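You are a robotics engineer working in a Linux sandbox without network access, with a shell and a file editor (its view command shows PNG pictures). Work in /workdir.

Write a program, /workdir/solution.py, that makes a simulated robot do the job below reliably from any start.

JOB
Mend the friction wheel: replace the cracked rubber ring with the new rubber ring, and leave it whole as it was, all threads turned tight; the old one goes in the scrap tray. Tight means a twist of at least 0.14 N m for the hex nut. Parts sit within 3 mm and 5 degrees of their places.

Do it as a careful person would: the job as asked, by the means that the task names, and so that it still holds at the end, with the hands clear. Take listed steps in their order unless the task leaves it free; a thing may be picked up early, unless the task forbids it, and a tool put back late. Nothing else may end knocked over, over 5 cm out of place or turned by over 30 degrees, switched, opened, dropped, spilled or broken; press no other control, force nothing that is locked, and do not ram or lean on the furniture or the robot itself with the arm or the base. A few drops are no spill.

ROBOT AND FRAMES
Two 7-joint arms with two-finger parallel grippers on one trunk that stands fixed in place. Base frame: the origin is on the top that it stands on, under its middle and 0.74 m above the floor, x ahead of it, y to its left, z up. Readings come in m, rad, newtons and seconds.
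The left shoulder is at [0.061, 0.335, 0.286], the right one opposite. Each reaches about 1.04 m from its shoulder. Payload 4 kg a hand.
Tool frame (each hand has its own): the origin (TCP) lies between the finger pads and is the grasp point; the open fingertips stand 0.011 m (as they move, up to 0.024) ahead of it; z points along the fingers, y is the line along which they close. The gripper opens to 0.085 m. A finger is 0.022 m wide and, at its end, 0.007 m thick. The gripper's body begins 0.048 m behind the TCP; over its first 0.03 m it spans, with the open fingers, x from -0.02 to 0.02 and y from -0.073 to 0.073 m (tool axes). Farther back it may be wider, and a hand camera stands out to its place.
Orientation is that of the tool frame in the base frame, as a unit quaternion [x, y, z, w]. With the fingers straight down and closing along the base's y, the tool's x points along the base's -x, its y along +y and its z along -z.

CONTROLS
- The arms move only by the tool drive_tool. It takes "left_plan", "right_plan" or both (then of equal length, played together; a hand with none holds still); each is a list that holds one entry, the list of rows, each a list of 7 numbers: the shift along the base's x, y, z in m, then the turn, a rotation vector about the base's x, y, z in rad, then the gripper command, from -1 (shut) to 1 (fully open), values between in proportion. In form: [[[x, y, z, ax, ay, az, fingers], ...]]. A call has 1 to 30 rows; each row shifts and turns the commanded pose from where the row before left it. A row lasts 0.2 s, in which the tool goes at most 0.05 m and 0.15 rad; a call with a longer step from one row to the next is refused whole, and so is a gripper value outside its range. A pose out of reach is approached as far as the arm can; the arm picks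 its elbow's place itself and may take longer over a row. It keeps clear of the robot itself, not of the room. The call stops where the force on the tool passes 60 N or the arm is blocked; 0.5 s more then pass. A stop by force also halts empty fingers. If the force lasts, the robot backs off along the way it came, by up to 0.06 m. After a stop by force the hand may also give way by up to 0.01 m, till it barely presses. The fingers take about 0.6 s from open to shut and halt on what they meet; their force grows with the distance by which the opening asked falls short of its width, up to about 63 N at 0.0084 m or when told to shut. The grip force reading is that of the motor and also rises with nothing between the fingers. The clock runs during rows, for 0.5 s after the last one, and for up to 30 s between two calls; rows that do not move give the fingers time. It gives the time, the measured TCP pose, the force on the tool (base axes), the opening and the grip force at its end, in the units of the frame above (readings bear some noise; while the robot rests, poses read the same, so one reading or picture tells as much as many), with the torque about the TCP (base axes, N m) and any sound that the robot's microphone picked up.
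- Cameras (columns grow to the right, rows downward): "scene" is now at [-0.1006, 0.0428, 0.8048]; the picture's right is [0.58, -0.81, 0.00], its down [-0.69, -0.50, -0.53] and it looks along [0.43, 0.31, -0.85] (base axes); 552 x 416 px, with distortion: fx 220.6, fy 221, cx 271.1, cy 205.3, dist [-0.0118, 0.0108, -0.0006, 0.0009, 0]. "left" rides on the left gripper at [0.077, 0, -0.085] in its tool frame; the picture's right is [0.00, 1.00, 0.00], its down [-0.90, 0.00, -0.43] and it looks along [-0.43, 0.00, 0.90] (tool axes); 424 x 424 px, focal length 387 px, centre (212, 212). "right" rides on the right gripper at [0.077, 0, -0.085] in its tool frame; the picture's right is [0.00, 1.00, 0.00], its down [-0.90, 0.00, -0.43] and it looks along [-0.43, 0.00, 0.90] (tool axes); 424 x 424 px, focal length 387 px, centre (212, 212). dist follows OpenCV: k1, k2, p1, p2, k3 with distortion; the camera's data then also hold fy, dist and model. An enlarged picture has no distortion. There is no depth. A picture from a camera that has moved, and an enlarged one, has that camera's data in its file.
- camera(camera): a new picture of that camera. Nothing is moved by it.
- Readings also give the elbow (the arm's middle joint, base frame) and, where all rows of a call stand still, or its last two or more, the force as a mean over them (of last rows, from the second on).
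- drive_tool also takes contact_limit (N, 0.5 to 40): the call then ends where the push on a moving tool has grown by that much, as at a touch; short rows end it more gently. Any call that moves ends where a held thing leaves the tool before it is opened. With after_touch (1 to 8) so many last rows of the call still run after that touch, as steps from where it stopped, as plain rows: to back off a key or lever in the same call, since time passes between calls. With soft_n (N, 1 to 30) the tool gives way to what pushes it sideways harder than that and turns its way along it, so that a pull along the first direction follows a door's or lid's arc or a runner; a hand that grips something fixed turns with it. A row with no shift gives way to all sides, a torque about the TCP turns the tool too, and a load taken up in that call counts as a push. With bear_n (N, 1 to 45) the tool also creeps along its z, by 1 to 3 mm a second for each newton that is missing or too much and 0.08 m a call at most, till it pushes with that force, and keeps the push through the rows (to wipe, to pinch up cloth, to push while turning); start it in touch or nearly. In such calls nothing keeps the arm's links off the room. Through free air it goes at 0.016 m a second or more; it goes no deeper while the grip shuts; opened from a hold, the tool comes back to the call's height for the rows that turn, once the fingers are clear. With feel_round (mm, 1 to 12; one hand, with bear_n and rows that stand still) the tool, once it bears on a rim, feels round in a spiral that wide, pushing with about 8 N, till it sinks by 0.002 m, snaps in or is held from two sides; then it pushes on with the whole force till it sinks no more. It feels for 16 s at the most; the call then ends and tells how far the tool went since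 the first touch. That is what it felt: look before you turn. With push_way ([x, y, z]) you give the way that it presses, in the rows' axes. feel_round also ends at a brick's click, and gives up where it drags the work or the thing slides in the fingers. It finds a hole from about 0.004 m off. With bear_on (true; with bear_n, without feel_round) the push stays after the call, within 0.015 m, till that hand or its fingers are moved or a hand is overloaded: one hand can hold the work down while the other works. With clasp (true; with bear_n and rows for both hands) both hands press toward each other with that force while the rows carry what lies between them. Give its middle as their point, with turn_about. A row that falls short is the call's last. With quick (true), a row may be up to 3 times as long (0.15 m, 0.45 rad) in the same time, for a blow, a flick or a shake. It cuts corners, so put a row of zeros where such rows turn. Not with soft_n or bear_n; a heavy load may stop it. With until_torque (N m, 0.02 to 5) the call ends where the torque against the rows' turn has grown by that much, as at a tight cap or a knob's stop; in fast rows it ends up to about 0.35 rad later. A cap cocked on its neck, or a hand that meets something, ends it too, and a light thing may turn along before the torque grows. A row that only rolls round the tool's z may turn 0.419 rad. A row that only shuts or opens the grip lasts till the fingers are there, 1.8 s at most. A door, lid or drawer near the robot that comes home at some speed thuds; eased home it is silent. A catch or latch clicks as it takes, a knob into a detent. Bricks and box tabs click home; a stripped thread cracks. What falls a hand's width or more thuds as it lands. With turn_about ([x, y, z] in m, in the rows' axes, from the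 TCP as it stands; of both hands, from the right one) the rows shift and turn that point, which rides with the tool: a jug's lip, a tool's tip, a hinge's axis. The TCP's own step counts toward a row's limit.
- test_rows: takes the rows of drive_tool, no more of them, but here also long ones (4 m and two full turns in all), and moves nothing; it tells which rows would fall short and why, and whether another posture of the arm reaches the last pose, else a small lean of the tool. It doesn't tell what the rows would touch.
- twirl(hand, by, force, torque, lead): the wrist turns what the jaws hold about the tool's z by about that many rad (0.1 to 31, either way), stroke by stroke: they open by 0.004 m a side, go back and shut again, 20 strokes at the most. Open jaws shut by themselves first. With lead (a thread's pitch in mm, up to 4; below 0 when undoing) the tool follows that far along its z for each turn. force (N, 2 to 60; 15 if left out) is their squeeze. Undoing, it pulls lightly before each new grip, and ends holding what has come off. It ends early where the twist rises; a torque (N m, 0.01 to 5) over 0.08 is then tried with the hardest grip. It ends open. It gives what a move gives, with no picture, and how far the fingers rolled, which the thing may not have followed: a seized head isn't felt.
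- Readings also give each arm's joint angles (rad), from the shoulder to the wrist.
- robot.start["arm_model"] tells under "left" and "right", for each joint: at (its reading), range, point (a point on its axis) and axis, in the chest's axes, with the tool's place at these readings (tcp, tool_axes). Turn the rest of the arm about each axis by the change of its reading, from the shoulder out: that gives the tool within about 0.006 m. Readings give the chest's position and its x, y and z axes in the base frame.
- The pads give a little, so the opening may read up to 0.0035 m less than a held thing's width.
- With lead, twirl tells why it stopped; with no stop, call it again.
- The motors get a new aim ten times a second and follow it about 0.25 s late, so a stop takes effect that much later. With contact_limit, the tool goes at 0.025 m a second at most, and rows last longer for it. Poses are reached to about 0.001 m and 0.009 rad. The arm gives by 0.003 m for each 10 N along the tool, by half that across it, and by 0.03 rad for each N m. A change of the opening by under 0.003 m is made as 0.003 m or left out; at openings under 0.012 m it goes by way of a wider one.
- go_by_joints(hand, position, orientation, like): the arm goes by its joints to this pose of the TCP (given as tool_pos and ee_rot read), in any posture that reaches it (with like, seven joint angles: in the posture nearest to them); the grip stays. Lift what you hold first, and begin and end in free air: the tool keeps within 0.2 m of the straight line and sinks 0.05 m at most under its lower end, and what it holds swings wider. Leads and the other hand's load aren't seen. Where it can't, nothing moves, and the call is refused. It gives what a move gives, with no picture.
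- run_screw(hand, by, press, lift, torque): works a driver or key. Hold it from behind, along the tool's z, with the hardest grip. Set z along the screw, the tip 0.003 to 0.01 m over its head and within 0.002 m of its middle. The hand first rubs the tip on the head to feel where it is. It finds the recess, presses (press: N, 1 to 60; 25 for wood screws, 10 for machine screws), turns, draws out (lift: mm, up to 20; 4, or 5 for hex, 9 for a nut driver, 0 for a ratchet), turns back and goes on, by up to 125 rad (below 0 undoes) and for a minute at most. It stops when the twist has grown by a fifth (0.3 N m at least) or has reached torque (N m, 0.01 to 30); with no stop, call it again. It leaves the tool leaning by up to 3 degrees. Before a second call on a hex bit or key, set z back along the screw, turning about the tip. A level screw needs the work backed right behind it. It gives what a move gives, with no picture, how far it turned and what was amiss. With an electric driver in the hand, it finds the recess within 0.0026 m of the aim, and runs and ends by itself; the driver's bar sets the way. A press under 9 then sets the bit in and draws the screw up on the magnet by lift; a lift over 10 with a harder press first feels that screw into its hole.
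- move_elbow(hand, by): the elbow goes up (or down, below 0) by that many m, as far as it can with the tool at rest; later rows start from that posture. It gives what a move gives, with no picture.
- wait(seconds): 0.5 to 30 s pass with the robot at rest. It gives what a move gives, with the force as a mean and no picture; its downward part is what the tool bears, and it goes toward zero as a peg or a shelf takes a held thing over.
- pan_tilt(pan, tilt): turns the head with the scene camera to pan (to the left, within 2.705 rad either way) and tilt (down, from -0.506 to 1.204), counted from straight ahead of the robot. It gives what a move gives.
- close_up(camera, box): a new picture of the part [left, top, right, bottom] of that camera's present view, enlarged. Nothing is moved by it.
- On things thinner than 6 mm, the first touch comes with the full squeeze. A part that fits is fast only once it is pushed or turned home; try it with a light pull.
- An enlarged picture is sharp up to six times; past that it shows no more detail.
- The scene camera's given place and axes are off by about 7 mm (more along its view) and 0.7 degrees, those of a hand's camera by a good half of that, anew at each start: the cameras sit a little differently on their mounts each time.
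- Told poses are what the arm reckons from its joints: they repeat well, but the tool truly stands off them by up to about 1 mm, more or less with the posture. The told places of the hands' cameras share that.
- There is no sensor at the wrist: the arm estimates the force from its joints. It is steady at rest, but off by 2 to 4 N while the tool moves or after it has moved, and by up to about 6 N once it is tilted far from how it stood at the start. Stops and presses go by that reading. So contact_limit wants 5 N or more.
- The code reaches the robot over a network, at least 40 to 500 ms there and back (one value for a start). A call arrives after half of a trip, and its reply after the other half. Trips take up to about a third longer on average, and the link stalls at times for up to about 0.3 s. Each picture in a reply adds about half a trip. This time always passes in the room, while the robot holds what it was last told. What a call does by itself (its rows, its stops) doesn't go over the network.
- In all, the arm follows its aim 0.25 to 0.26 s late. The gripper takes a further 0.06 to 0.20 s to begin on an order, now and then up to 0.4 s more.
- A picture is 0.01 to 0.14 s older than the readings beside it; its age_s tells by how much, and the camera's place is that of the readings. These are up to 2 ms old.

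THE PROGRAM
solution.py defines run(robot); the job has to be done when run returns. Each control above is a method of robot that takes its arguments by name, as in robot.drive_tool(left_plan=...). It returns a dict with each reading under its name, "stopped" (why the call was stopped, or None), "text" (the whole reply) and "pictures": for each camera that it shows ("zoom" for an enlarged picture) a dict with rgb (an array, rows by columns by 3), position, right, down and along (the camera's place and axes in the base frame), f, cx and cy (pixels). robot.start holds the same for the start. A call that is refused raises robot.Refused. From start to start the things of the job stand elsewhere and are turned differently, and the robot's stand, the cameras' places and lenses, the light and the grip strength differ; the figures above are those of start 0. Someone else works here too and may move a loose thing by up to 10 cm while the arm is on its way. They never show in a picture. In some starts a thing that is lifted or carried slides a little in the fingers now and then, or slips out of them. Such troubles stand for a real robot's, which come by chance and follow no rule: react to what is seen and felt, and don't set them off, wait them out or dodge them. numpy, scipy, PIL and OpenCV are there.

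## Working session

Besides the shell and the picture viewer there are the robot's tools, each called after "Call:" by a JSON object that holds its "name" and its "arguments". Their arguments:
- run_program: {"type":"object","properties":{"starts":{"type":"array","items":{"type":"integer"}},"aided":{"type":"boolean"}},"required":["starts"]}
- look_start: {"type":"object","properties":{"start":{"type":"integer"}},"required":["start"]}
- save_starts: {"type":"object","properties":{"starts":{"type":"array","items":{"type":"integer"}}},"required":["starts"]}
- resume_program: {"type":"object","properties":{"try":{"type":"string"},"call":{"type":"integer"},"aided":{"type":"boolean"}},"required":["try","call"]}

Start 0 reads:
clock: 0.0
left_tool_pos: [0.394, 0.4887, 0.3129]
left_ee_rot: [0.0, 1.0, 0.0, 0.002]
left_force: [0.0, 0.0, 0.0]
left_ft_torque: [0.0, 0.0, 0.0]
left_gripper_width: 0.0852
left_grasp_force: 0.2
left_joint angles: [0.283, 0.188, 0.887, 1.693, -0.152, 1.328, -2.512]
left_elbow: [0.1429, 0.3141, 0.698]
right_tool_pos: [0.3708, 0.0634, 0.335]
right_ee_rot: [0.0, 1.0, 0.001, -0.001]
right_force: [0.0, 0.0, 0.0]
right_ft_torque: [0.0, 0.0, 0.0]
right_gripper_width: 0.0852
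right_grasp_force: 0.0
right_joint angles: [0.911, 0.463, 0.023, 1.168, -0.012, 1.513, 2.251]
right_elbow: [0.1789, -0.1849, 0.6619]
chest position: [0.0001, -0.0002, 0.2858]
chest axes: [[1.0, -0.0002, 0.0], [0.0002, 1.0, 0.0], [0.0, 0.0, 1.0]]
head pan, tilt: [0.623, 1.014]
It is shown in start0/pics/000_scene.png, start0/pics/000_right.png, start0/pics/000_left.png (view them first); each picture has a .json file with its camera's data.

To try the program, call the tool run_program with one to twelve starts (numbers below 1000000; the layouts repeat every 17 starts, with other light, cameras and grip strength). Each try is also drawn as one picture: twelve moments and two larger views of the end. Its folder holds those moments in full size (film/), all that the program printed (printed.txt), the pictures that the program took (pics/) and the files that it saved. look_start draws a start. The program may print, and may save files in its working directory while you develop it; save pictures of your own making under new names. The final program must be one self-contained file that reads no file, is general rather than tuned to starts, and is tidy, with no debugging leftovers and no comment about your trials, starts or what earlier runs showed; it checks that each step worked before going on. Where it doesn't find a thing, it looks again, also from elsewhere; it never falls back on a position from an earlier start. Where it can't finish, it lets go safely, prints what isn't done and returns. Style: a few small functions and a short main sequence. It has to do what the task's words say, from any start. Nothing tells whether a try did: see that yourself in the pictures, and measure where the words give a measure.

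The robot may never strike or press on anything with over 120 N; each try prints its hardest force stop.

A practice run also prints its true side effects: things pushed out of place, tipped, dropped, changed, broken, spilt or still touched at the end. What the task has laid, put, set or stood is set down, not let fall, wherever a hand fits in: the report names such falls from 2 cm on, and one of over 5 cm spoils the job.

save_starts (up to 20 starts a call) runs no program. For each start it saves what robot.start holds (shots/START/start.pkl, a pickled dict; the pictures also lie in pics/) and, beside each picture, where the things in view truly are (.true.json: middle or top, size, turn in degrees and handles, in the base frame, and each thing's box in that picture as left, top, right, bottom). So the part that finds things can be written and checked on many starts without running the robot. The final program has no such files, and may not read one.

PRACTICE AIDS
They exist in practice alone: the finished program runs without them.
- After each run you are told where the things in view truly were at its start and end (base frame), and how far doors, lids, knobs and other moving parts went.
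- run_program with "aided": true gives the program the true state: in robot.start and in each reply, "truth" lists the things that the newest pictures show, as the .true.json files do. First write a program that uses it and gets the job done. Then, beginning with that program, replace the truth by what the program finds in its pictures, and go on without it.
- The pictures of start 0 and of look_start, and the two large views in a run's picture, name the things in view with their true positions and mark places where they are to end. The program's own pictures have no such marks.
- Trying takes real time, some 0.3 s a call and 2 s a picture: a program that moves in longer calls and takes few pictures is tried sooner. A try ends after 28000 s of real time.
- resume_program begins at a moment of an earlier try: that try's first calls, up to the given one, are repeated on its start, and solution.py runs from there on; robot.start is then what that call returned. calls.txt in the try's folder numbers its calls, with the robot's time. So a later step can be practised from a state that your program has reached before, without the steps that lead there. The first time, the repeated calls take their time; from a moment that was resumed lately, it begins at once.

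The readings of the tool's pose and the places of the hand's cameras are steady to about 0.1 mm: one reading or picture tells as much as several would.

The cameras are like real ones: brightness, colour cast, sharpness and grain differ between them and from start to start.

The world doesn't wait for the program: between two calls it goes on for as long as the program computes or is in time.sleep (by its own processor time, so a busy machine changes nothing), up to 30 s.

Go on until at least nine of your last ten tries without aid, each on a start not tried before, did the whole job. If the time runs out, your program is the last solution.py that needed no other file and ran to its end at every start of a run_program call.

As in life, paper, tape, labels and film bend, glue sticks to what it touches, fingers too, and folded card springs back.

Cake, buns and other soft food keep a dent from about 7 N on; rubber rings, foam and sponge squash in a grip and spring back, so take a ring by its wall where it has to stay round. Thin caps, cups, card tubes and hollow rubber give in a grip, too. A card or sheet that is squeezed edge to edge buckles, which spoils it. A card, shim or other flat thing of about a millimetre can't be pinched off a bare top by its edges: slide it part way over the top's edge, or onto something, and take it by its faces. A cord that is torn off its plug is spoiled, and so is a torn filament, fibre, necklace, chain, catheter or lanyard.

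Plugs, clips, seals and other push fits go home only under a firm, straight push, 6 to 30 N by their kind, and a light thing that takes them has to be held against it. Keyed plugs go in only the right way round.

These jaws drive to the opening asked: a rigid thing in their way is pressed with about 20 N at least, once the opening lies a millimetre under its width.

```bash
cd /workdir; ls -laR . | head -50; cat start0/pics/*.json; nproc; python3 -c "import cv2, scipy, numpy; print(cv2.__version__, scipy.__version__, numpy.__version__)"
```

```text
.:
total 16
drwxr-xr-x  4 agent agent 4096 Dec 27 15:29 .
drwxr-xr-x 22 root  root  4096 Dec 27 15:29 ..
drwxr-xr-x  2 agent agent 4096 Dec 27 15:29 pics
drwxr-xr-x  3 agent agent 4096 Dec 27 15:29 start0

./pics:
total 8
drwxr-xr-x 2 agent agent 4096 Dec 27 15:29 .
drwxr-xr-x 4 agent agent 4096 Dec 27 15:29 ..

./start0:
total 12
drwxr-xr-x 3 agent agent 4096 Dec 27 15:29 .
drwxr-xr-x 4 agent agent 4096 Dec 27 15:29 ..
drwxr-xr-x 2 agent agent 4096 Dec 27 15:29 pics

./start0/pics:
total 788
drwxr-xr-x 2 agent agent   4096 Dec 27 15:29 .
drwxr-xr-x 3 agent agent   4096 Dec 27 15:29 ..
-rw-r--r-- 1 agent agent    193 Jan  1  1970 000_left.json
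-rw-r--r-- 1 agent agent 188472 Jan  1  1970 000_left.png
-rw-r--r-- 1 agent agent    195 Jan  1  1970 000_right.json
-rw-r--r-- 1 agent agent 240737 Jan  1  1970 000_right.png
-rw-r--r-- 1 agent agent    278 Jan  1  1970 000_scene.json
-rw-r--r-- 1 agent agent 351784 Jan  1  1970 000_scene.png
{"position": [0.3177, 0.4882, 0.3975], "right": [-0.0, 1.0, 0.0017], "down": [0.9017, -0.0007, 0.4324], "along": [0.4324, 0.0015, -0.9017], "f": 387.1, "cx": 212.0, "cy": 212.0, "age_s": 0.034}{"position": [0.2954, 0.0642, 0.4205], "right": [0.0001, 1.0, 0.0028], "down": [0.9035, -0.0013, 0.4286], "along": [0.4286, 0.0024, -0.9035], "f": 387.1, "cx": 212.0, "cy": 212.0, "age_s": 0.045}{"position": [-0.1006, 0.0428, 0.8048], "right": [0.5841, -0.8117, 0.0], "down": [-0.6887, -0.4956, -0.5292], "along": [0.4295, 0.3091, -0.8485], "f": 220.6, "cx": 271.1, "cy": 205.3, "fy": 221.0, "dist": [-0.0118, 0.0108, -0.0006, 0.0009, 0], "model": "radial", "age_s": 0.045}2
4.12.0 1.16.1 2.3.5
```

View /workdir/start0/pics/000_scene.png

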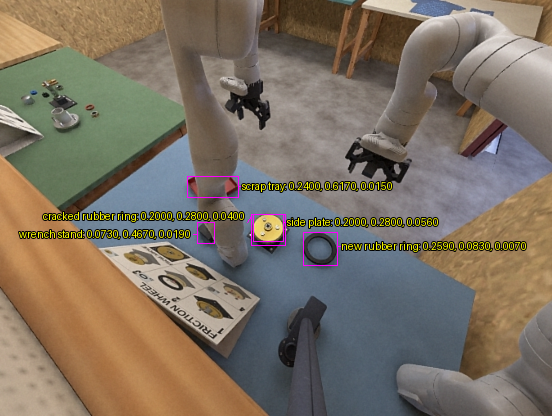

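View /workdir/start0/pics/000_right.png

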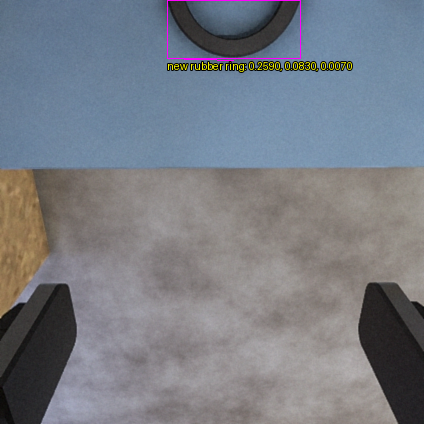

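View /workdir/start0/pics/000_left.png

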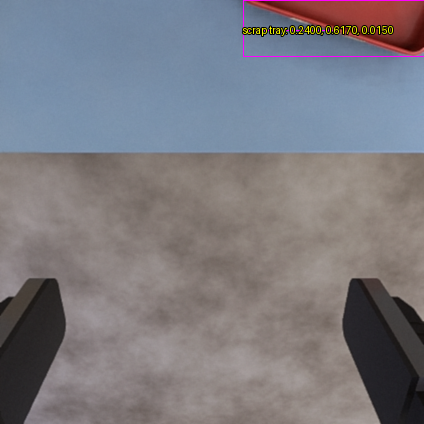

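Call:
{"name": "save_starts", "arguments": {"starts": [0,1,2,3,4,5,6,7,8,9,10,11,12,13,14,15,16]}}

```text
shots/0: start.pkl, pics/000_scene.true.json, pics/000_right.true.json, pics/000_left.true.json
shots/1: start.pkl, pics/000_scene.true.json, pics/000_right.true.json, pics/000_left.true.json
shots/2: start.pkl, pics/000_scene.true.json, pics/000_right.true.json, pics/000_left.true.json
shots/3: start.pkl, pics/000_scene.true.json, pics/000_right.true.json, pics/000_left.true.json
shots/4: start.pkl, pics/000_scene.true.json, pics/000_right.true.json, pics/000_left.true.json
shots/5: start.pkl, pics/000_scene.true.json, pics/000_right.true.json, pics/000_left.true.json
shots/6: start.pkl, pics/000_scene.true.json, pics/000_right.true.json, pics/000_left.true.json
shots/7: start.pkl, pics/000_scene.true.json, pics/000_right.true.json, pics/000_left.true.json
shots/8: start.pkl, pics/000_scene.true.json, pics/000_right.true.json, pics/000_left.true.json
shots/9: start.pkl, pics/000_scene.true.json, pics/000_right.true.json, pics/000_left.true.json
shots/10: start.pkl, pics/000_scene.true.json, pics/000_right.true.json, pics/000_left.true.json
shots/11: start.pkl, pics/000_scene.true.json, pics/000_right.true.json, pics/000_left.true.json
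shots/12: start.pkl, pics/000_scene.true.json, pics/000_right.true.json, pics/000_left.true.json
shots/13: start.pkl, pics/000_scene.true.json, pics/000_right.true.json, pics/000_left.true.json
shots/14: start.pkl, pics/000_scene.true.json, pics/000_right.true.json, pics/000_left.true.json
shots/15: start.pkl, pics/000_scene.true.json, pics/000_right.true.json, pics/000_left.true.json
shots/16: start.pkl, pics/000_scene.true.json, pics/000_right.true.json, pics/000_left.true.json
```

```bash
cd /workdir; ls shots/0 shots/0/pics; cat shots/0/pics/000_scene.true.json; python3 -c "
import pickle
d=pickle.load(open('shots/0/start.pkl','rb'))
for k,v in d.items():
    if k=='pictures':
        for c,p in v.items(): print(c,{a:(b.shape if a=='rgb' else b) for a,b in p.items()})
    else: print(k,repr(v))
"
```

```text
shots/0:
pics
start.pkl

shots/0/pics:
000_left.json
000_left.png
000_left.true.json
000_right.json
000_right.png
000_right.true.json
000_scene.json
000_scene.png
000_scene.true.json
{"time_s": 0.0, "things": [{"name": "new rubber ring", "centre": [0.259, 0.083, 0.007], "size": [0.126, 0.126, 0.014], "yaw": 17.0, "tilt": 0, "foot_top_z": [0.0, 0.014], "handles": [[0.312, 0.099, 0.007], [0.243, 0.135, 0.007], [0.207, 0.067, 0.007]], "box": [303, 232, 337, 265]}, {"name": "side plate", "centre": [0.2, 0.28, 0.056], "size": [0.112, 0.112, 0.017], "yaw": 90.0, "tilt": 0, "foot_top_z": [0.047, 0.064], "box": [253, 214, 283, 241]}, {"name": "cracked rubber ring", "centre": [0.2, 0.28, 0.04], "size": [0.126, 0.126, 0.014], "yaw": 90.0, "tilt": 0, "foot_top_z": [0.033, 0.047], "handles": [[0.2, 0.335, 0.04], [0.145, 0.28, 0.04], [0.2, 0.225, 0.04]], "box": [251, 214, 285, 245]}, {"name": "scrap tray", "centre": [0.24, 0.617, 0.015], "size": [0.17, 0.17, 0.03], "yaw": 74.0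, "tilt": 0, "foot_top_z": [0.0, 0.03], "box": [187, 176, 238, 197]}, {"name": "wrench stand", "centre": [0.073, 0.467, 0.019], "size": [0.07, 0.07, 0.038], "yaw": 85.0, "tilt": 0, "foot_top_z": [0.0, 0.038], "box": [197, 222, 214, 243]}]}stopped None
text 'clock: 0.0\nleft_tool_pos: [0.394, 0.4887, 0.3129]\nleft_ee_rot: [0.0, 1.0, 0.0, 0.002]\nleft_force: [0.0, 0.0, 0.0]\nleft_ft_torque: [0.0, 0.0, 0.0]\nleft_gripper_width: 0.0852\nleft_grasp_force: 0.2\nleft_joint angles: [0.283, 0.188, 0.887, 1.693, -0.152, 1.328, -2.512]\nleft_elbow: [0.1429, 0.3141, 0.698]\nright_tool_pos: [0.3708, 0.0634, 0.335]\nright_ee_rot: [0.0, 1.0, 0.001, -0.001]\nright_force: [0.0, 0.0, 0.0]\nright_ft_torque: [0.0, 0.0, 0.0]\nright_gripper_width: 0.0852\nright_grasp_force: 0.0\nright_joint angles: [0.911, 0.463, 0.023, 1.168, -0.012, 1.513, 2.251]\nright_elbow: [0.1789, -0.1849, 0.6619]\nchest position: [0.0001, -0.0002, 0.2858]\nchest axes: [[1.0, -0.0002, 0.0], [0.0002, 1.0, 0.0], [0.0, 0.0, 1.0]]\nhead pan, tilt: [0.623, 1.014]'
clock 0.0
left_tool_pos [0.394, 0.4887, 0.3129]
left_ee_rot [0.0, 1.0, 0.0, 0.002]
left_force [0.0, 0.0, 0.0]
left_ft_torque [0.0, 0.0, 0.0]
left_gripper_width 0.0852
left_grasp_force 0.2
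left_joint angles [0.283, 0.188, 0.887, 1.693, -0.152, 1.328, -2.512]
left_elbow [0.1429, 0.3141, 0.698]
right_tool_pos [0.3708, 0.0634, 0.335]
right_ee_rot [0.0, 1.0, 0.001, -0.001]
right_force [0.0, 0.0, 0.0]
right_ft_torque [0.0, 0.0, 0.0]
right_gripper_width 0.0852
right_grasp_force 0.0
right_joint angles [0.911, 0.463, 0.023, 1.168, -0.012, 1.513, 2.251]
right_elbow [0.1789, -0.1849, 0.6619]
chest position [0.0001, -0.0002, 0.2858]
chest axes [[1.0, -0.0002, 0.0], [0.0002, 1.0, 0.0], [0.0, 0.0, 1.0]]
head pan, tilt [0.623, 1.014]
scene {'position': array([-0.1006,  0.0428,  0.8048]), 'right': array([ 0.5841, -0.8117,  0.    ]), 'down': array([-0.6887, -0.4956, -0.5292]), 'along': array([ 0.4295,  0.3091, -0.8485]), 'f': 220.6, 'cx': 271.1, 'cy': 205.3, 'fy': 221.0, 'dist': array([-0.0118,  0.0108, -0.0006,  0.0009,  0.    ]), 'model': 'radial', 'age_s': 0.045, 'rgb': (416, 552, 3)}
right {'position': array([0.2954, 0.0642, 0.4205]), 'right': array([1.0e-04, 1.0e+00, 2.8e-03]), 'down': array([ 0.9035, -0.0013,  0.4286]), 'along': array([ 0.4286,  0.0024, -0.9035]), 'f': 387.1, 'cx': 212.0, 'cy': 212.0, 'age_s': 0.045, 'rgb': (424, 424, 3)}
left {'position': array([0.3177, 0.4882, 0.3975]), 'right': array([-0.    ,  1.    ,  0.0017]), 'down': array([ 9.017e-01, -7.000e-04,  4.324e-01]), 'along': array([ 0.4324,  0.0015, -0.9017]), 'f': 387.1, 'cx': 212.0, 'cy': 212.0, 'age_s': 0.034, 'rgb': (424, 424, 3)}
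arm_model {'left': {'at': [0.28327, 0.18884, 0.88628, 1.69349, -0.15132, 1.32785, -2.51188], 'range': [[-3.05433, 3.05433], [-2.19911, 2.19911], [-3.05433, 3.05433], [0.03491, 2.53073], [-3.05433, 3.05433], [-2.04204, 2.04204], [-3.05433, 3.05433]], 'point': [[0.06, 0.33, -0.1283], [0.0615, 0.3352, 0.0], [0.1012, 0.3302, 0.2067], [0.1426, 0.314, 0.4124], [0.3097, 0.428, 0.3619], [0.393, 0.4885, 0.3367], [0.3935, 0.4885, 0.1692]], 'axis': [[0.0, 0.0, -1.0], [0.2796, 0.9601, 0.0], [0.1802, -0.0525, 0.9822], [-0.5538, 0.8198, 0.1454], [0.7847, 0.5723, -0.2379], [-0.5895, 0.8078, -0.001], [0.0028, 0.0008, -1.0]], 'slides': [False, False, False, False, False, False, False], 'tcp': [0.3939, 0.4886, 0.0272], 'tool_axes': [[-1.0, -0.0007, -0.0028], [-0.0007, 1.0, 0.0008], [0.0028, 0.0008, -1.0]]}, 'right': {'at': [0.91124, 0.46164, 0.02251, 1.16693, -0.01204, 1.51285, 2.25147], 'range': [[-3.05433, 3.05433], [-2.19911, 2.19911], [-3.05433, 3.05433], [0.03491, 2.53073], [-3.05433, 3.05433], [-2.04204, 2.04204], [-3.05433, 3.05433]], 'point': [[0.06, -0.33, -0.1283], [0.0642, -0.3333, 0.0], [0.1267, -0.2631, 0.1884], [0.1792, -0.1851, 0.3767], [0.3051, -0.0193, 0.3646], [0.3715, 0.063, 0.3585], [0.3711, 0.0634, 0.1911]], 'axis': [[0.0, 0.0, 1.0], [-0.7903, 0.6127, 0.0], [-0.2729, -0.352, -0.8953], [-0.7778, 0.6285, -0.01], [-0.6279, -0.7762, 0.0576], [-0.7774, 0.629, 0.0021], [0.0014, -0.0016, 1.0]], 'slides': [False, False, False, False, False, False, False], 'tcp': [0.3709, 0.0636, 0.049], 'tool_axes': [[-1.0, -0.0004, 0.0014], [-0.0004, 1.0, 0.0016], [-0.0014, 0.0016, -1.0]]}}
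```

```bash
cd /workdir; python3 -c "
import pickle,json
from PIL import Image
ims=[]
for s in range(17):
    d=pickle.load(open(f'shots/{s}/start.pkl','rb'))
    print(s,d['left_tool_pos'],d['right_tool_pos'],d['head pan, tilt'],d['pictures']['scene']['position'],d['chest position'])
    seen={}
    for c in ['scene','left','right']:
        for t in json.load(open(f'shots/{s}/pics/000_{c}.true.json'))['things']: seen[t['name']]=t
    for t in seen.values(): print('    ',t['name'],t['centre'],t['size'],t['yaw'],t['foot_top_z'])
    ims.append(Image.fromarray(d['pictures']['scene']['rgb']))
print([i.size for i in ims])
for k in range(3):
    W=Image.new('RGB',(552*3,416*2))
    for i,im in enumerate(ims[k*6:k*6+6]): W.paste(im,((i%3)*552,(i//3)*416))
    W.save(f'pics/all{k}.png')
"
```

```text
0 [0.394, 0.4887, 0.3129] [0.3708, 0.0634, 0.335] [0.623, 1.014] [-0.1006  0.0428  0.8048] [0.0001, -0.0002, 0.2858]
     new rubber ring [0.259, 0.083, 0.007] [0.126, 0.126, 0.014] 17.0 [0.0, 0.014]
     side plate [0.2, 0.28, 0.056] [0.112, 0.112, 0.017] 90.0 [0.047, 0.064]
     cracked rubber ring [0.2, 0.28, 0.04] [0.126, 0.126, 0.014] 90.0 [0.033, 0.047]
     scrap tray [0.24, 0.617, 0.015] [0.17, 0.17, 0.03] 74.0 [0.0, 0.03]
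     wrench stand [0.073, 0.467, 0.019] [0.07, 0.07, 0.038] 85.0 [0.0, 0.038]
1 [0.4522, -0.0828, 0.3207] [0.4258, -0.4965, 0.2852] [-0.482, 1.093] [-0.1003 -0.0312  0.7992] [0.0, -0.0, 0.2857]
     new rubber ring [0.243, -0.515, 0.007] [0.126, 0.126, 0.014] 154.0 [0.0, 0.014]
     side plate [0.2, -0.27, 0.056] [0.112, 0.112, 0.017] 90.0 [0.047, 0.064]
     cracked rubber ring [0.2, -0.27, 0.04] [0.126, 0.126, 0.014] 90.0 [0.033, 0.047]Traceback (most recent call last):
  File "<string>", line 11, in <module>
    for t in seen.values(): print('    ',t['name'],t['centre'],t['size'],t['yaw'],t['foot_top_z'])
                                                   ~^^^^^^^^^^
KeyError: 'centre'
```

View /workdir/pics/all0.png

```text
The path /workdir/pics/all0.png does not exist. Please provide a valid path.
```

View /workdir/pics/all1.png

```text
The path /workdir/pics/all1.png does not exist. Please provide a valid path.
```

View /workdir/pics/all2.png

```text
The path /workdir/pics/all2.png does not exist. Please provide a valid path.
```

```bash
cd /workdir; python3 -c "
import pickle,json
from PIL import Image
ims=[]
for s in range(17):
    d=pickle.load(open(f'shots/{s}/start.pkl','rb'))
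    print(s,d['left_tool_pos'],d['right_tool_pos'],d['head pan, tilt'],d['pictures']['scene']['position'],d['chest position'])
    seen={}
    for c in ['scene','left','right']:
        for t in json.load(open(f'shots/{s}/pics/000_{c}.true.json'))['things']: seen[t['name']]=t
    for t in seen.values(): print('    ',{k:v for k,v in t.items() if k not in ('box','handles','tilt','size','foot_top_z')} if 'centre' in t and 'wrench'!=t['name'] else t)
    ims.append(Image.fromarray(d['pictures']['scene']['rgb']))
print([i.size for i in ims])
for k in range(3):
    W=Image.new('RGB',(552*3,416*2))
    for i,im in enumerate(ims[k*6:k*6+6]): W.paste(im,((i%3)*552,(i//3)*416))
    W.save(f'pics/all{k}.png')
"
```

```text
0 [0.394, 0.4887, 0.3129] [0.3708, 0.0634, 0.335] [0.623, 1.014] [-0.1006  0.0428  0.8048] [0.0001, -0.0002, 0.2858]
     {'name': 'new rubber ring', 'centre': [0.259, 0.083, 0.007], 'yaw': 17.0}
     {'name': 'side plate', 'centre': [0.2, 0.28, 0.056], 'yaw': 90.0}
     {'name': 'cracked rubber ring', 'centre': [0.2, 0.28, 0.04], 'yaw': 90.0}
     {'name': 'scrap tray', 'centre': [0.24, 0.617, 0.015], 'yaw': 74.0}
     {'name': 'wrench stand', 'centre': [0.073, 0.467, 0.019], 'yaw': 85.0}
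1 [0.4522, -0.0828, 0.3207] [0.4258, -0.4965, 0.2852] [-0.482, 1.093] [-0.1003 -0.0312  0.7992] [0.0, -0.0, 0.2857]
     {'name': 'new rubber ring', 'centre': [0.243, -0.515, 0.007], 'yaw': 154.0}
     {'name': 'side plate', 'centre': [0.2, -0.27, 0.056], 'yaw': 90.0}
     {'name': 'cracked rubber ring', 'centre': [0.2, -0.27, 0.04], 'yaw': 90.0}
     {'name': 'scrap', 'top': [0.255, -0.07, 0.004], 'size': [0.164, 0.164], 'yaw': 65.0}
     {'name': 'scrap tray', 'centre': [0.255, -0.07, 0.015], 'yaw': 65.0}
2 [0.4557, -0.0564, 0.371] [0.3718, -0.5678, 0.365] [-0.429, 1.11] [-0.1    -0.0275  0.798 ] [-0.0001, 0.0001, 0.2858]
     {'name': 'new rubber ring', 'centre': [0.248, -0.514, 0.007], 'yaw': 108.0}
     {'name': 'side plate', 'centre': [0.2, -0.32, 0.056], 'yaw': 90.0}
     {'name': 'cracked rubber ring', 'centre': [0.2, -0.32, 0.04], 'yaw': 90.0}
     {'name': 'scrap', 'top': [0.278, -0.074, 0.004], 'size': [0.164, 0.164], 'yaw': 113.0}
     {'name': 'scrap tray', 'centre': [0.278, -0.074, 0.015], 'yaw': 113.0}
3 [0.4535, -0.0752, 0.3486] [0.4005, -0.538, 0.3709] [-0.752, 1.196] [-0.1168 -0.0405  0.7926] [-0.0001, 0.0, 0.2858]
     {'name': 'new rubber ring', 'centre': [0.195, -0.504, 0.007], 'yaw': -45.0}
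     {'name': 'side plate', 'centre': [0.2, -0.32, 0.056], 'yaw': 90.0}
     {'name': 'cracked rubber ring', 'centre': [0.2, -0.32, 0.04], 'yaw': 90.0}
     {'name': 'scrap', 'top': [0.282, -0.014, 0.004], 'size': [0.164, 0.164], 'yaw': 118.0}
     {'name': 'scrap tray', 'centre': [0.282, -0.014, 0.015], 'yaw': 118.0}
4 [0.4586, -0.0361, 0.3715] [0.4357, -0.5399, 0.2987] [-0.361, 1.121] [-0.0989 -0.0231  0.7973] [0.0001, 0.0, 0.286]
     {'name': 'new rubber ring', 'centre': [0.19, -0.375, 0.007], 'yaw': -178.0}
     {'name': 'side plate', 'centre': [0.2, -0.22, 0.056], 'yaw': 90.0}
     {'name': 'cracked rubber ring', 'centre': [0.2, -0.22, 0.04], 'yaw': 90.0}
     {'name': 'scrap', 'top': [0.302, -0.017, 0.004], 'size': [0.164, 0.164], 'yaw': 93.0}
     {'name': 'scrap tray', 'centre': [0.302, -0.017, 0.015], 'yaw': 93.0}
5 [0.4551, -0.0654, 0.3709] [0.4839, -0.5083, 0.2931] [-0.426, 1.201] [-0.1064 -0.0243  0.7924] [-0.0002, -0.0001, 0.2857]
     {'name': 'new rubber ring', 'centre': [0.291, -0.594, 0.007], 'yaw': 103.0}
     {'name': 'side plate', 'centre': [0.2, -0.32, 0.056], 'yaw': 90.0}
     {'name': 'cracked rubber ring', 'centre': [0.2, -0.32, 0.04], 'yaw': 90.0}
     {'name': 'scrap', 'top': [0.255, -0.004, 0.004], 'size': [0.164, 0.164], 'yaw': 101.0}
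     {'name': 'scrap tray', 'centre': [0.255, -0.004, 0.015], 'yaw': 101.0}
6 [0.4205, 0.5145, 0.3559] [0.453, 0.0798, 0.2873] [0.4, 1.14] [-0.1013  0.0248  0.796 ] [0.0, -0.0001, 0.2859]
     {'name': 'new rubber ring', 'centre': [0.315, 0.055, 0.007], 'yaw': 58.0}
     {'name': 'side plate', 'centre': [0.15, 0.13, 0.056], 'yaw': 90.0}
     {'name': 'cracked rubber ring', 'centre': [0.15, 0.13, 0.04], 'yaw': 90.0}
     {'name': 'scrap', 'top': [0.234, 0.346, 0.004], 'size': [0.164, 0.164], 'yaw': 86.0}
     {'name': 'scrap tray', 'centre': [0.234, 0.346, 0.015], 'yaw': 86.0}
7 [0.4582, -0.0368, 0.3717] [0.4394, -0.527, 0.2778] [-0.356, 1.154] [-0.1014 -0.0218  0.7951] [-0.0, 0.0001, 0.2861]
     {'name': 'new rubber ring', 'centre': [0.277, -0.495, 0.007], 'yaw': -22.0}
     {'name': 'side plate', 'centre': [0.2, -0.27, 0.056], 'yaw': 90.0}
     {'name': 'cracked rubber ring', 'centre': [0.2, -0.27, 0.04], 'yaw': 90.0}
     {'name': 'scrap', 'top': [0.194, 0.059, 0.004], 'size': [0.164, 0.164], 'yaw': 72.0}
8 [0.4516, -0.0869, 0.3018] [0.4007, -0.4818, 0.322] [-0.796, 1.201] [-0.1188 -0.042   0.7924] [-0.0001, -0.0001, 0.2858]
     {'name': 'new rubber ring', 'centre': [0.322, -0.415, 0.007], 'yaw': 73.0}
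     {'name': 'side plate', 'centre': [0.2, -0.32, 0.056], 'yaw': 90.0}
     {'name': 'cracked rubber ring', 'centre': [0.2, -0.32, 0.04], 'yaw': 90.0}
     {'name': 'scrap', 'top': [0.278, -0.138, 0.004], 'size': [0.164, 0.164], 'yaw': 83.0}
     {'name': 'scrap tray', 'centre': [0.278, -0.138, 0.015], 'yaw': 83.0}
     {'name': 'socket wrench', 'centre': [0.105, -0.181, 0.057], 'yaw': 103.0}
9 [0.4549, -0.0666, 0.3716] [0.3511, -0.4695, 0.3461] [-0.419, 1.108] [-0.0994 -0.0269  0.7981] [-0.0, 0.0, 0.2858]
     {'name': 'new rubber ring', 'centre': [0.297, -0.513, 0.007], 'yaw': 99.0}
     {'name': 'side plate', 'centre': [0.2, -0.32, 0.056], 'yaw': 90.0}
     {'name': 'cracked rubber ring', 'centre': [0.2, -0.32, 0.04], 'yaw': 90.0}
     {'name': 'scrap', 'top': [0.22, -0.026, 0.004], 'size': [0.164, 0.164], 'yaw': 79.0}
     {'name': 'scrap tray', 'centre': [0.22, -0.026, 0.015], 'yaw': 79.0}
10 [0.4354, 0.4553, 0.3647] [0.3747, -0.033, 0.3455] [0.082, 1.203] [-0.1016  0.0048  0.7922] [0.0, -0.0, 0.2858]
     {'name': 'new rubber ring', 'centre': [0.208, 0.237, 0.007], 'yaw': 96.0}
     {'name': 'side plate', 'centre': [0.15, 0.07, 0.056], 'yaw': -90.0}
     {'name': 'cracked rubber ring', 'centre': [0.15, 0.07, 0.04], 'yaw': -90.0}
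     {'name': 'scrap', 'top': [0.07, -0.179, 0.004], 'size': [0.164, 0.164], 'yaw': -88.0}
     {'name': 'gearbox oil bottle', 'centre': [0.579, 0.4, 0.528], 'yaw': -107.0}
     {'name': 'leaflet', 'centre': [0.449, 0.081, 0.133], 'yaw': -88.0}
     {'name': 'socket wrench', 'centre': [0.255, -0.139, 0.057], 'yaw': -63.0}
     {'name': 'wrench stand', 'centre': [0.255, -0.139, 0.019], 'yaw': -63.0}
11 [0.459, -0.0069, 0.3721] [0.4201, -0.6244, 0.2749] [-0.667, 1.082] [-0.1065 -0.0421  0.7998] [-0.0, 0.0001, 0.2859]
     {'name': 'new rubber ring', 'centre': [0.213, -0.559, 0.007], 'yaw': 103.0}
     {'name': 'side plate', 'centre': [0.2, -0.32, 0.056], 'yaw': 90.0}
     {'name': 'cracked rubber ring', 'centre': [0.2, -0.32, 0.04], 'yaw': 90.0}
     {'name': 'scrap', 'top': [0.306, -0.093, 0.004], 'size': [0.164, 0.164], 'yaw': 88.0}
     {'name': 'scrap tray', 'centre': [0.306, -0.093, 0.015], 'yaw': 88.0}
12 [0.4559, -0.0596, 0.372] [0.4346, -0.4512, 0.2962] [-0.213, 1.117] [-0.096  -0.0138  0.7975] [0.0001, -0.0001, 0.2858]
     {'name': 'new rubber ring', 'centre': [0.309, -0.401, 0.007], 'yaw': 178.0}
     {'name': 'side plate', 'centre': [0.2, -0.22, 0.056], 'yaw': 90.0}
     {'name': 'hex nut', 'centre': [0.217, -0.19, 0.055], 'yaw': 90.0}
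     {'name': 'cracked rubber ring', 'centre': [0.2, -0.22, 0.04], 'yaw': 90.0}
     {'name': 'scrap', 'top': [0.288, 0.053, 0.004], 'size': [0.164, 0.164], 'yaw': 115.0}
     {'name': 'scrap tray', 'centre': [0.288, 0.053, 0.015], 'yaw': 115.0}
13 [0.3972, 0.4732, 0.3063] [0.3733, 0.0478, 0.3526] [0.297, 1.201] [-0.1037  0.0171  0.7923] [-0.0001, -0.0, 0.2859]
     {'name': 'new rubber ring', 'centre': [0.198, 0.299, 0.007], 'yaw': -74.0}
     {'name': 'side plate', 'centre': [0.15, 0.07, 0.056], 'yaw': -90.0}
     {'name': 'cracked rubber ring', 'centre': [0.15, 0.07, 0.04], 'yaw': -90.0}
     {'name': 'scrap', 'top': [0.038, -0.167, 0.004], 'size': [0.164, 0.164], 'yaw': -87.0}
     {'name': 'socket wrench', 'centre': [0.248, -0.062, 0.057], 'yaw': -94.0}
     {'name': 'leaflet', 'centre': [0.454, 0.241, 0.133], 'yaw': -99.0}
     {'name': 'wrench stand', 'centre': [0.248, -0.062, 0.019], 'yaw': -94.0}
14 [0.5417, -0.0422, 0.2998] [0.4755, -0.5729, 0.3008] [-0.164, 0.925] [-0.082  -0.0129  0.8114] [-0.0001, -0.0001, 0.286]
     {'name': 'new rubber ring', 'centre': [0.275, -0.407, 0.007], 'yaw': 164.0}
     {'name': 'side plate', 'centre': [0.2, -0.22, 0.056], 'yaw': 90.0}
     {'name': 'cracked rubber ring', 'centre': [0.2, -0.22, 0.04], 'yaw': 90.0}
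     {'name': 'scrap', 'top': [0.286, 0.085, 0.004], 'size': [0.164, 0.164], 'yaw': 106.0}
     {'name': 'scrap tray', 'centre': [0.286, 0.085, 0.015], 'yaw': 106.0}
15 [0.4592, -0.0179, 0.3717] [0.4576, -0.5968, 0.2661] [-0.279, 1.15] [-0.0995 -0.0173  0.7954] [0.0001, 0.0, 0.2858]
     {'name': 'new rubber ring', 'centre': [0.316, -0.381, 0.007], 'yaw': -159.0}
     {'name': 'side plate', 'centre': [0.2, -0.27, 0.056], 'yaw': 90.0}
     {'name': 'cracked rubber ring', 'centre': [0.2, -0.27, 0.04], 'yaw': 90.0}
     {'name': 'scrap', 'top': [0.17, 0.054, 0.004], 'size': [0.164, 0.164], 'yaw': 93.0}
16 [0.4576, -0.045, 0.3716] [0.4517, -0.6031, 0.2984] [-0.344, 1.121] [-0.0986 -0.0219  0.7972] [-0.0002, 0.0001, 0.2858]
     {'name': 'new rubber ring', 'centre': [0.217, -0.371, 0.007], 'yaw': -150.0}
     {'name': 'side plate', 'centre': [0.2, -0.22, 0.056], 'yaw': 90.0}
     {'name': 'cracked rubber ring', 'centre': [0.2, -0.22, 0.04], 'yaw': 90.0}
     {'name': 'scrap', 'top': [0.31, 0.041, 0.004], 'size': [0.164, 0.164], 'yaw': 84.0}
     {'name': 'scrap tray', 'centre': [0.31, 0.041, 0.015], 'yaw': 84.0}
     {'name': 'socket wrench', 'centre': [0.133, 0.011, 0.057], 'yaw': 101.0}
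[(552, 416), (552, 416), (552, 416), (552, 416), (552, 416), (552, 416), (552, 416), (552, 416), (552, 416), (552, 416), (552, 416), (552, 416), (552, 416), (552, 416), (552, 416), (552, 416), (552, 416)]
```

View /workdir/pics/all0.png

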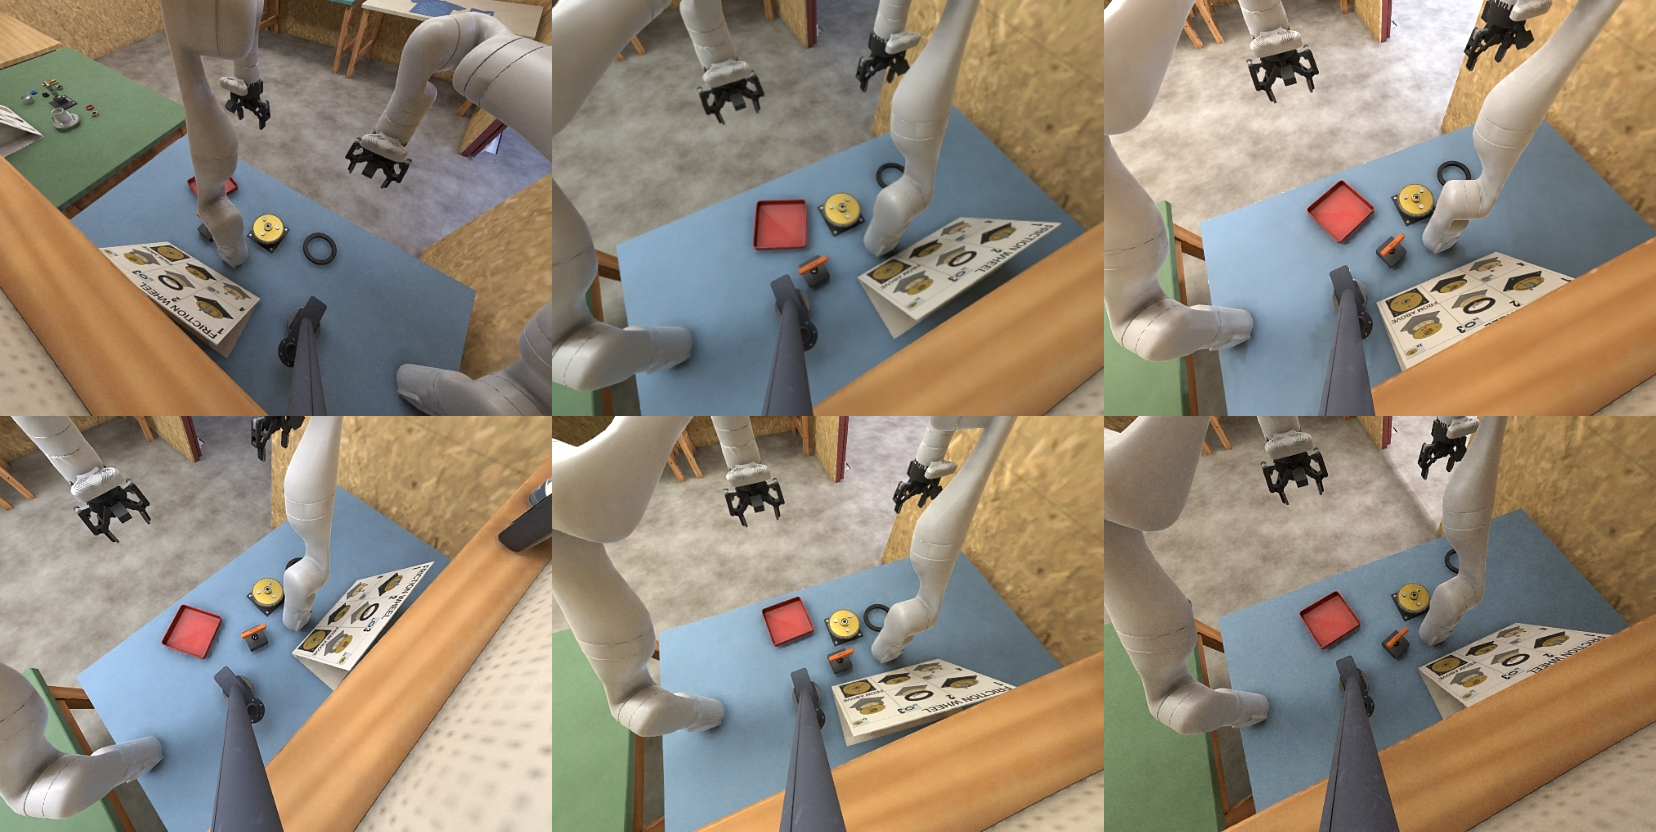

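View /workdir/pics/all1.png

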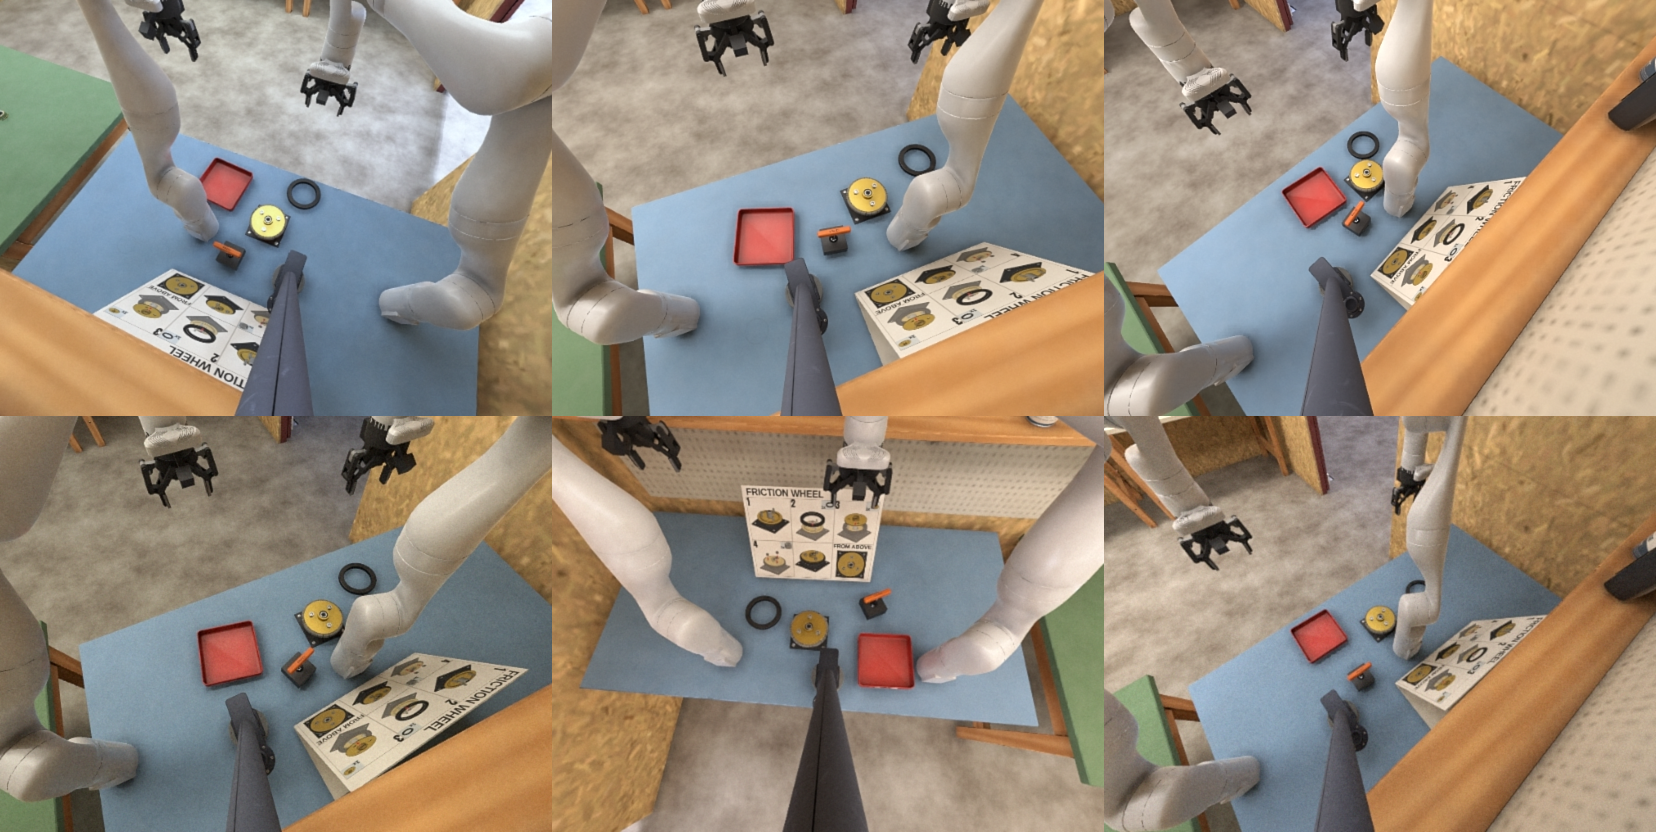

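View /workdir/pics/all2.png

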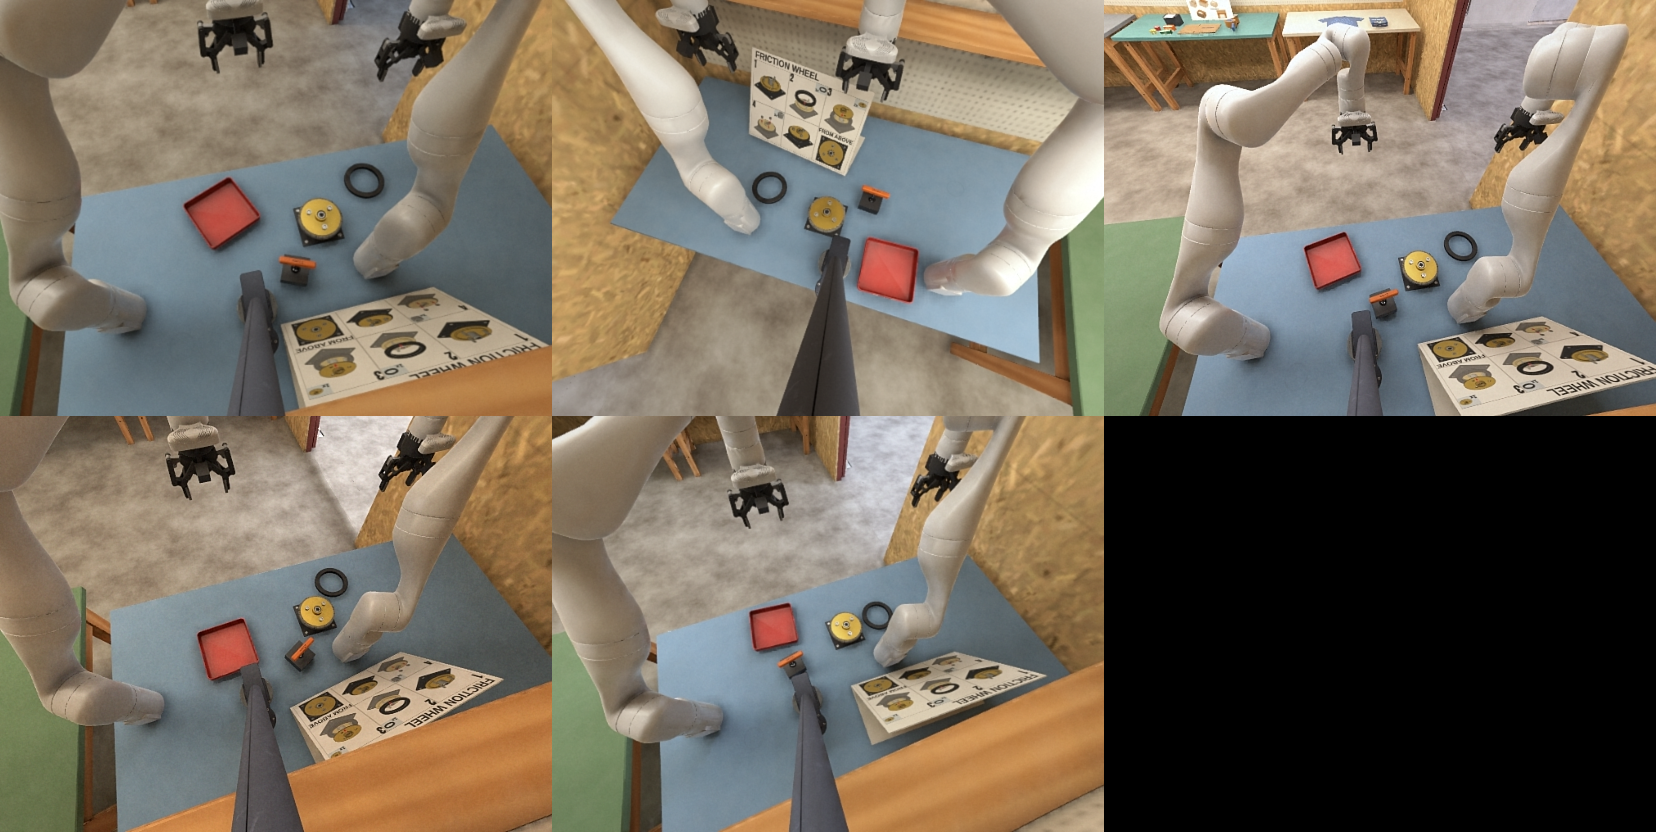

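```bash
cd /workdir; cat shots/10/pics/000_scene.true.json; echo; cat shots/12/pics/000_scene.true.json; cat > solution.py <<'E'
import numpy as np
def run(robot):
    for b in ([185,65,335,170],[185,80,260,130],[235,80,290,130],[275,80,335,130],[185,118,250,168],[235,118,290,168],[275,118,335,168],[228,185,288,240],[295,165,350,210],[185,175,240,220]):
        r=robot.close_up(camera='scene',box=b)
        print(r['text']); print({k:(v if k!='rgb' else v.shape) for k,v in r['pictures']['zoom'].items()})
    print(r.get('truth'))
    print(dir(robot))
E
```

```text
{"time_s": 0.0, "things": [{"name": "new rubber ring", "centre": [0.208, 0.237, 0.007], "size": [0.126, 0.126, 0.014], "yaw": 96.0, "tilt": 0, "foot_top_z": [0.0, 0.014], "handles": [[0.202, 0.291, 0.007], [0.154, 0.231, 0.007], [0.214, 0.183, 0.007]], "box": [193, 179, 229, 214]}, {"name": "side plate", "centre": [0.15, 0.07, 0.056], "size": [0.112, 0.112, 0.017], "yaw": -90.0, "tilt": 0, "foot_top_z": [0.047, 0.064], "box": [239, 195, 274, 228]}, {"name": "cracked rubber ring", "centre": [0.15, 0.07, 0.04], "size": [0.126, 0.126, 0.014], "yaw": -90.0, "tilt": 0, "foot_top_z": [0.033, 0.047], "handles": [[0.15, 0.015, 0.04], [0.205, 0.07, 0.04], [0.15, 0.125, 0.04]], "box": [238, 194, 277, 232]}, {"name": "scrap", "top": [0.07, -0.179, 0.004], "size": [0.164, 0.164], "yaw": -88.0}, {"name": "gearbox oil bottle", "centre": [0.579, 0.4, 0.528], "size": [0.098, 0.059, 0.215], "yaw": -107.0, "tilt": 0, "foot_top_z": [0.42, 0.635], "box": [124, -8, 147, -4]}, {"name": "leaflet", "centre": [0.449, 0.081, 0.133], "size": [0.42, 0.193, 0.265], "yaw": -88.0, "tilt": 0, "foot_top_z": [0.0, 0.265], "box": [188, 69, 333, 166]}, {"name": "socket wrench", "centre": [0.255, -0.139, 0.057], "size": [0.09, 0.02, 0.102], "yaw":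 -63.0, "tilt": 0, "foot_top_z": [0.006, 0.108], "handles": [[0.255, -0.139, 0.099]], "box": [312, 172, 339, 191]}, {"name": "wrench stand", "centre": [0.255, -0.139, 0.019], "size": [0.07, 0.07, 0.038], "yaw": -63.0, "tilt": 0, "foot_top_z": [0.0, 0.038], "box": [306, 176, 336, 204]}]}
{"time_s": 0.0, "things": [{"name": "new rubber ring", "centre": [0.309, -0.401, 0.007], "size": [0.126, 0.126, 0.014], "yaw": 178.0, "tilt": 0, "foot_top_z": [0.0, 0.014], "handles": [[0.254, -0.399, 0.007], [0.307, -0.456, 0.007], [0.364, -0.404, 0.007]], "box": [344, 163, 384, 199]}, {"name": "side plate", "centre": [0.2, -0.22, 0.056], "size": [0.112, 0.112, 0.017], "yaw": 90.0, "tilt": 0, "foot_top_z": [0.047, 0.064], "box": [301, 199, 341, 236]}, {"name": "hex nut", "centre": [0.165, -0.22, 0.055], "size": [0.013, 0.015, 0.01], "yaw": 90.0, "tilt": 0, "foot_top_z": [0.05, 0.06], "box": [321, 224, 328, 231]}, {"name": "hex nut", "centre": [0.217, -0.25, 0.055], "size": [0.013, 0.015, 0.01], "yaw": 90.0, "tilt": 0, "foot_top_z": [0.05, 0.06], "box": [327, 205, 333, 211]}, {"name": "hex nut", "centre": [0.217, -0.19, 0.055], "size": [0.013, 0.015, 0.01], "yaw": 90.0, "tilt": 0, "foot_top_z": [0.05, 0.06], "box": [306, 209, 311, 215]}, {"name": "cracked rubber ring", "centre": [0.2, -0.22, 0.04], "size": [0.126, 0.126, 0.014], "yaw": 90.0, "tilt": 0, "foot_top_z": [0.033, 0.047], "handles": [[0.2, -0.165, 0.04], [0.145, -0.22, 0.04], [0.2, -0.275, 0.04]], "box": [297, 198, 342, 240]}, {"name": "scrap", "top": [0.288, 0.053, 0.004], "size": [0.164, 0.164], "yaw": 115.0}, {"name": "scrap tray", "centre": [0.288, 0.053, 0.015], "size": [0.17, 0.17, 0.03], "yaw": 115.0, "tilt": 0, "foot_top_z": [0.0, 0.03], "box": [183, 177, 260, 250]}]}
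```

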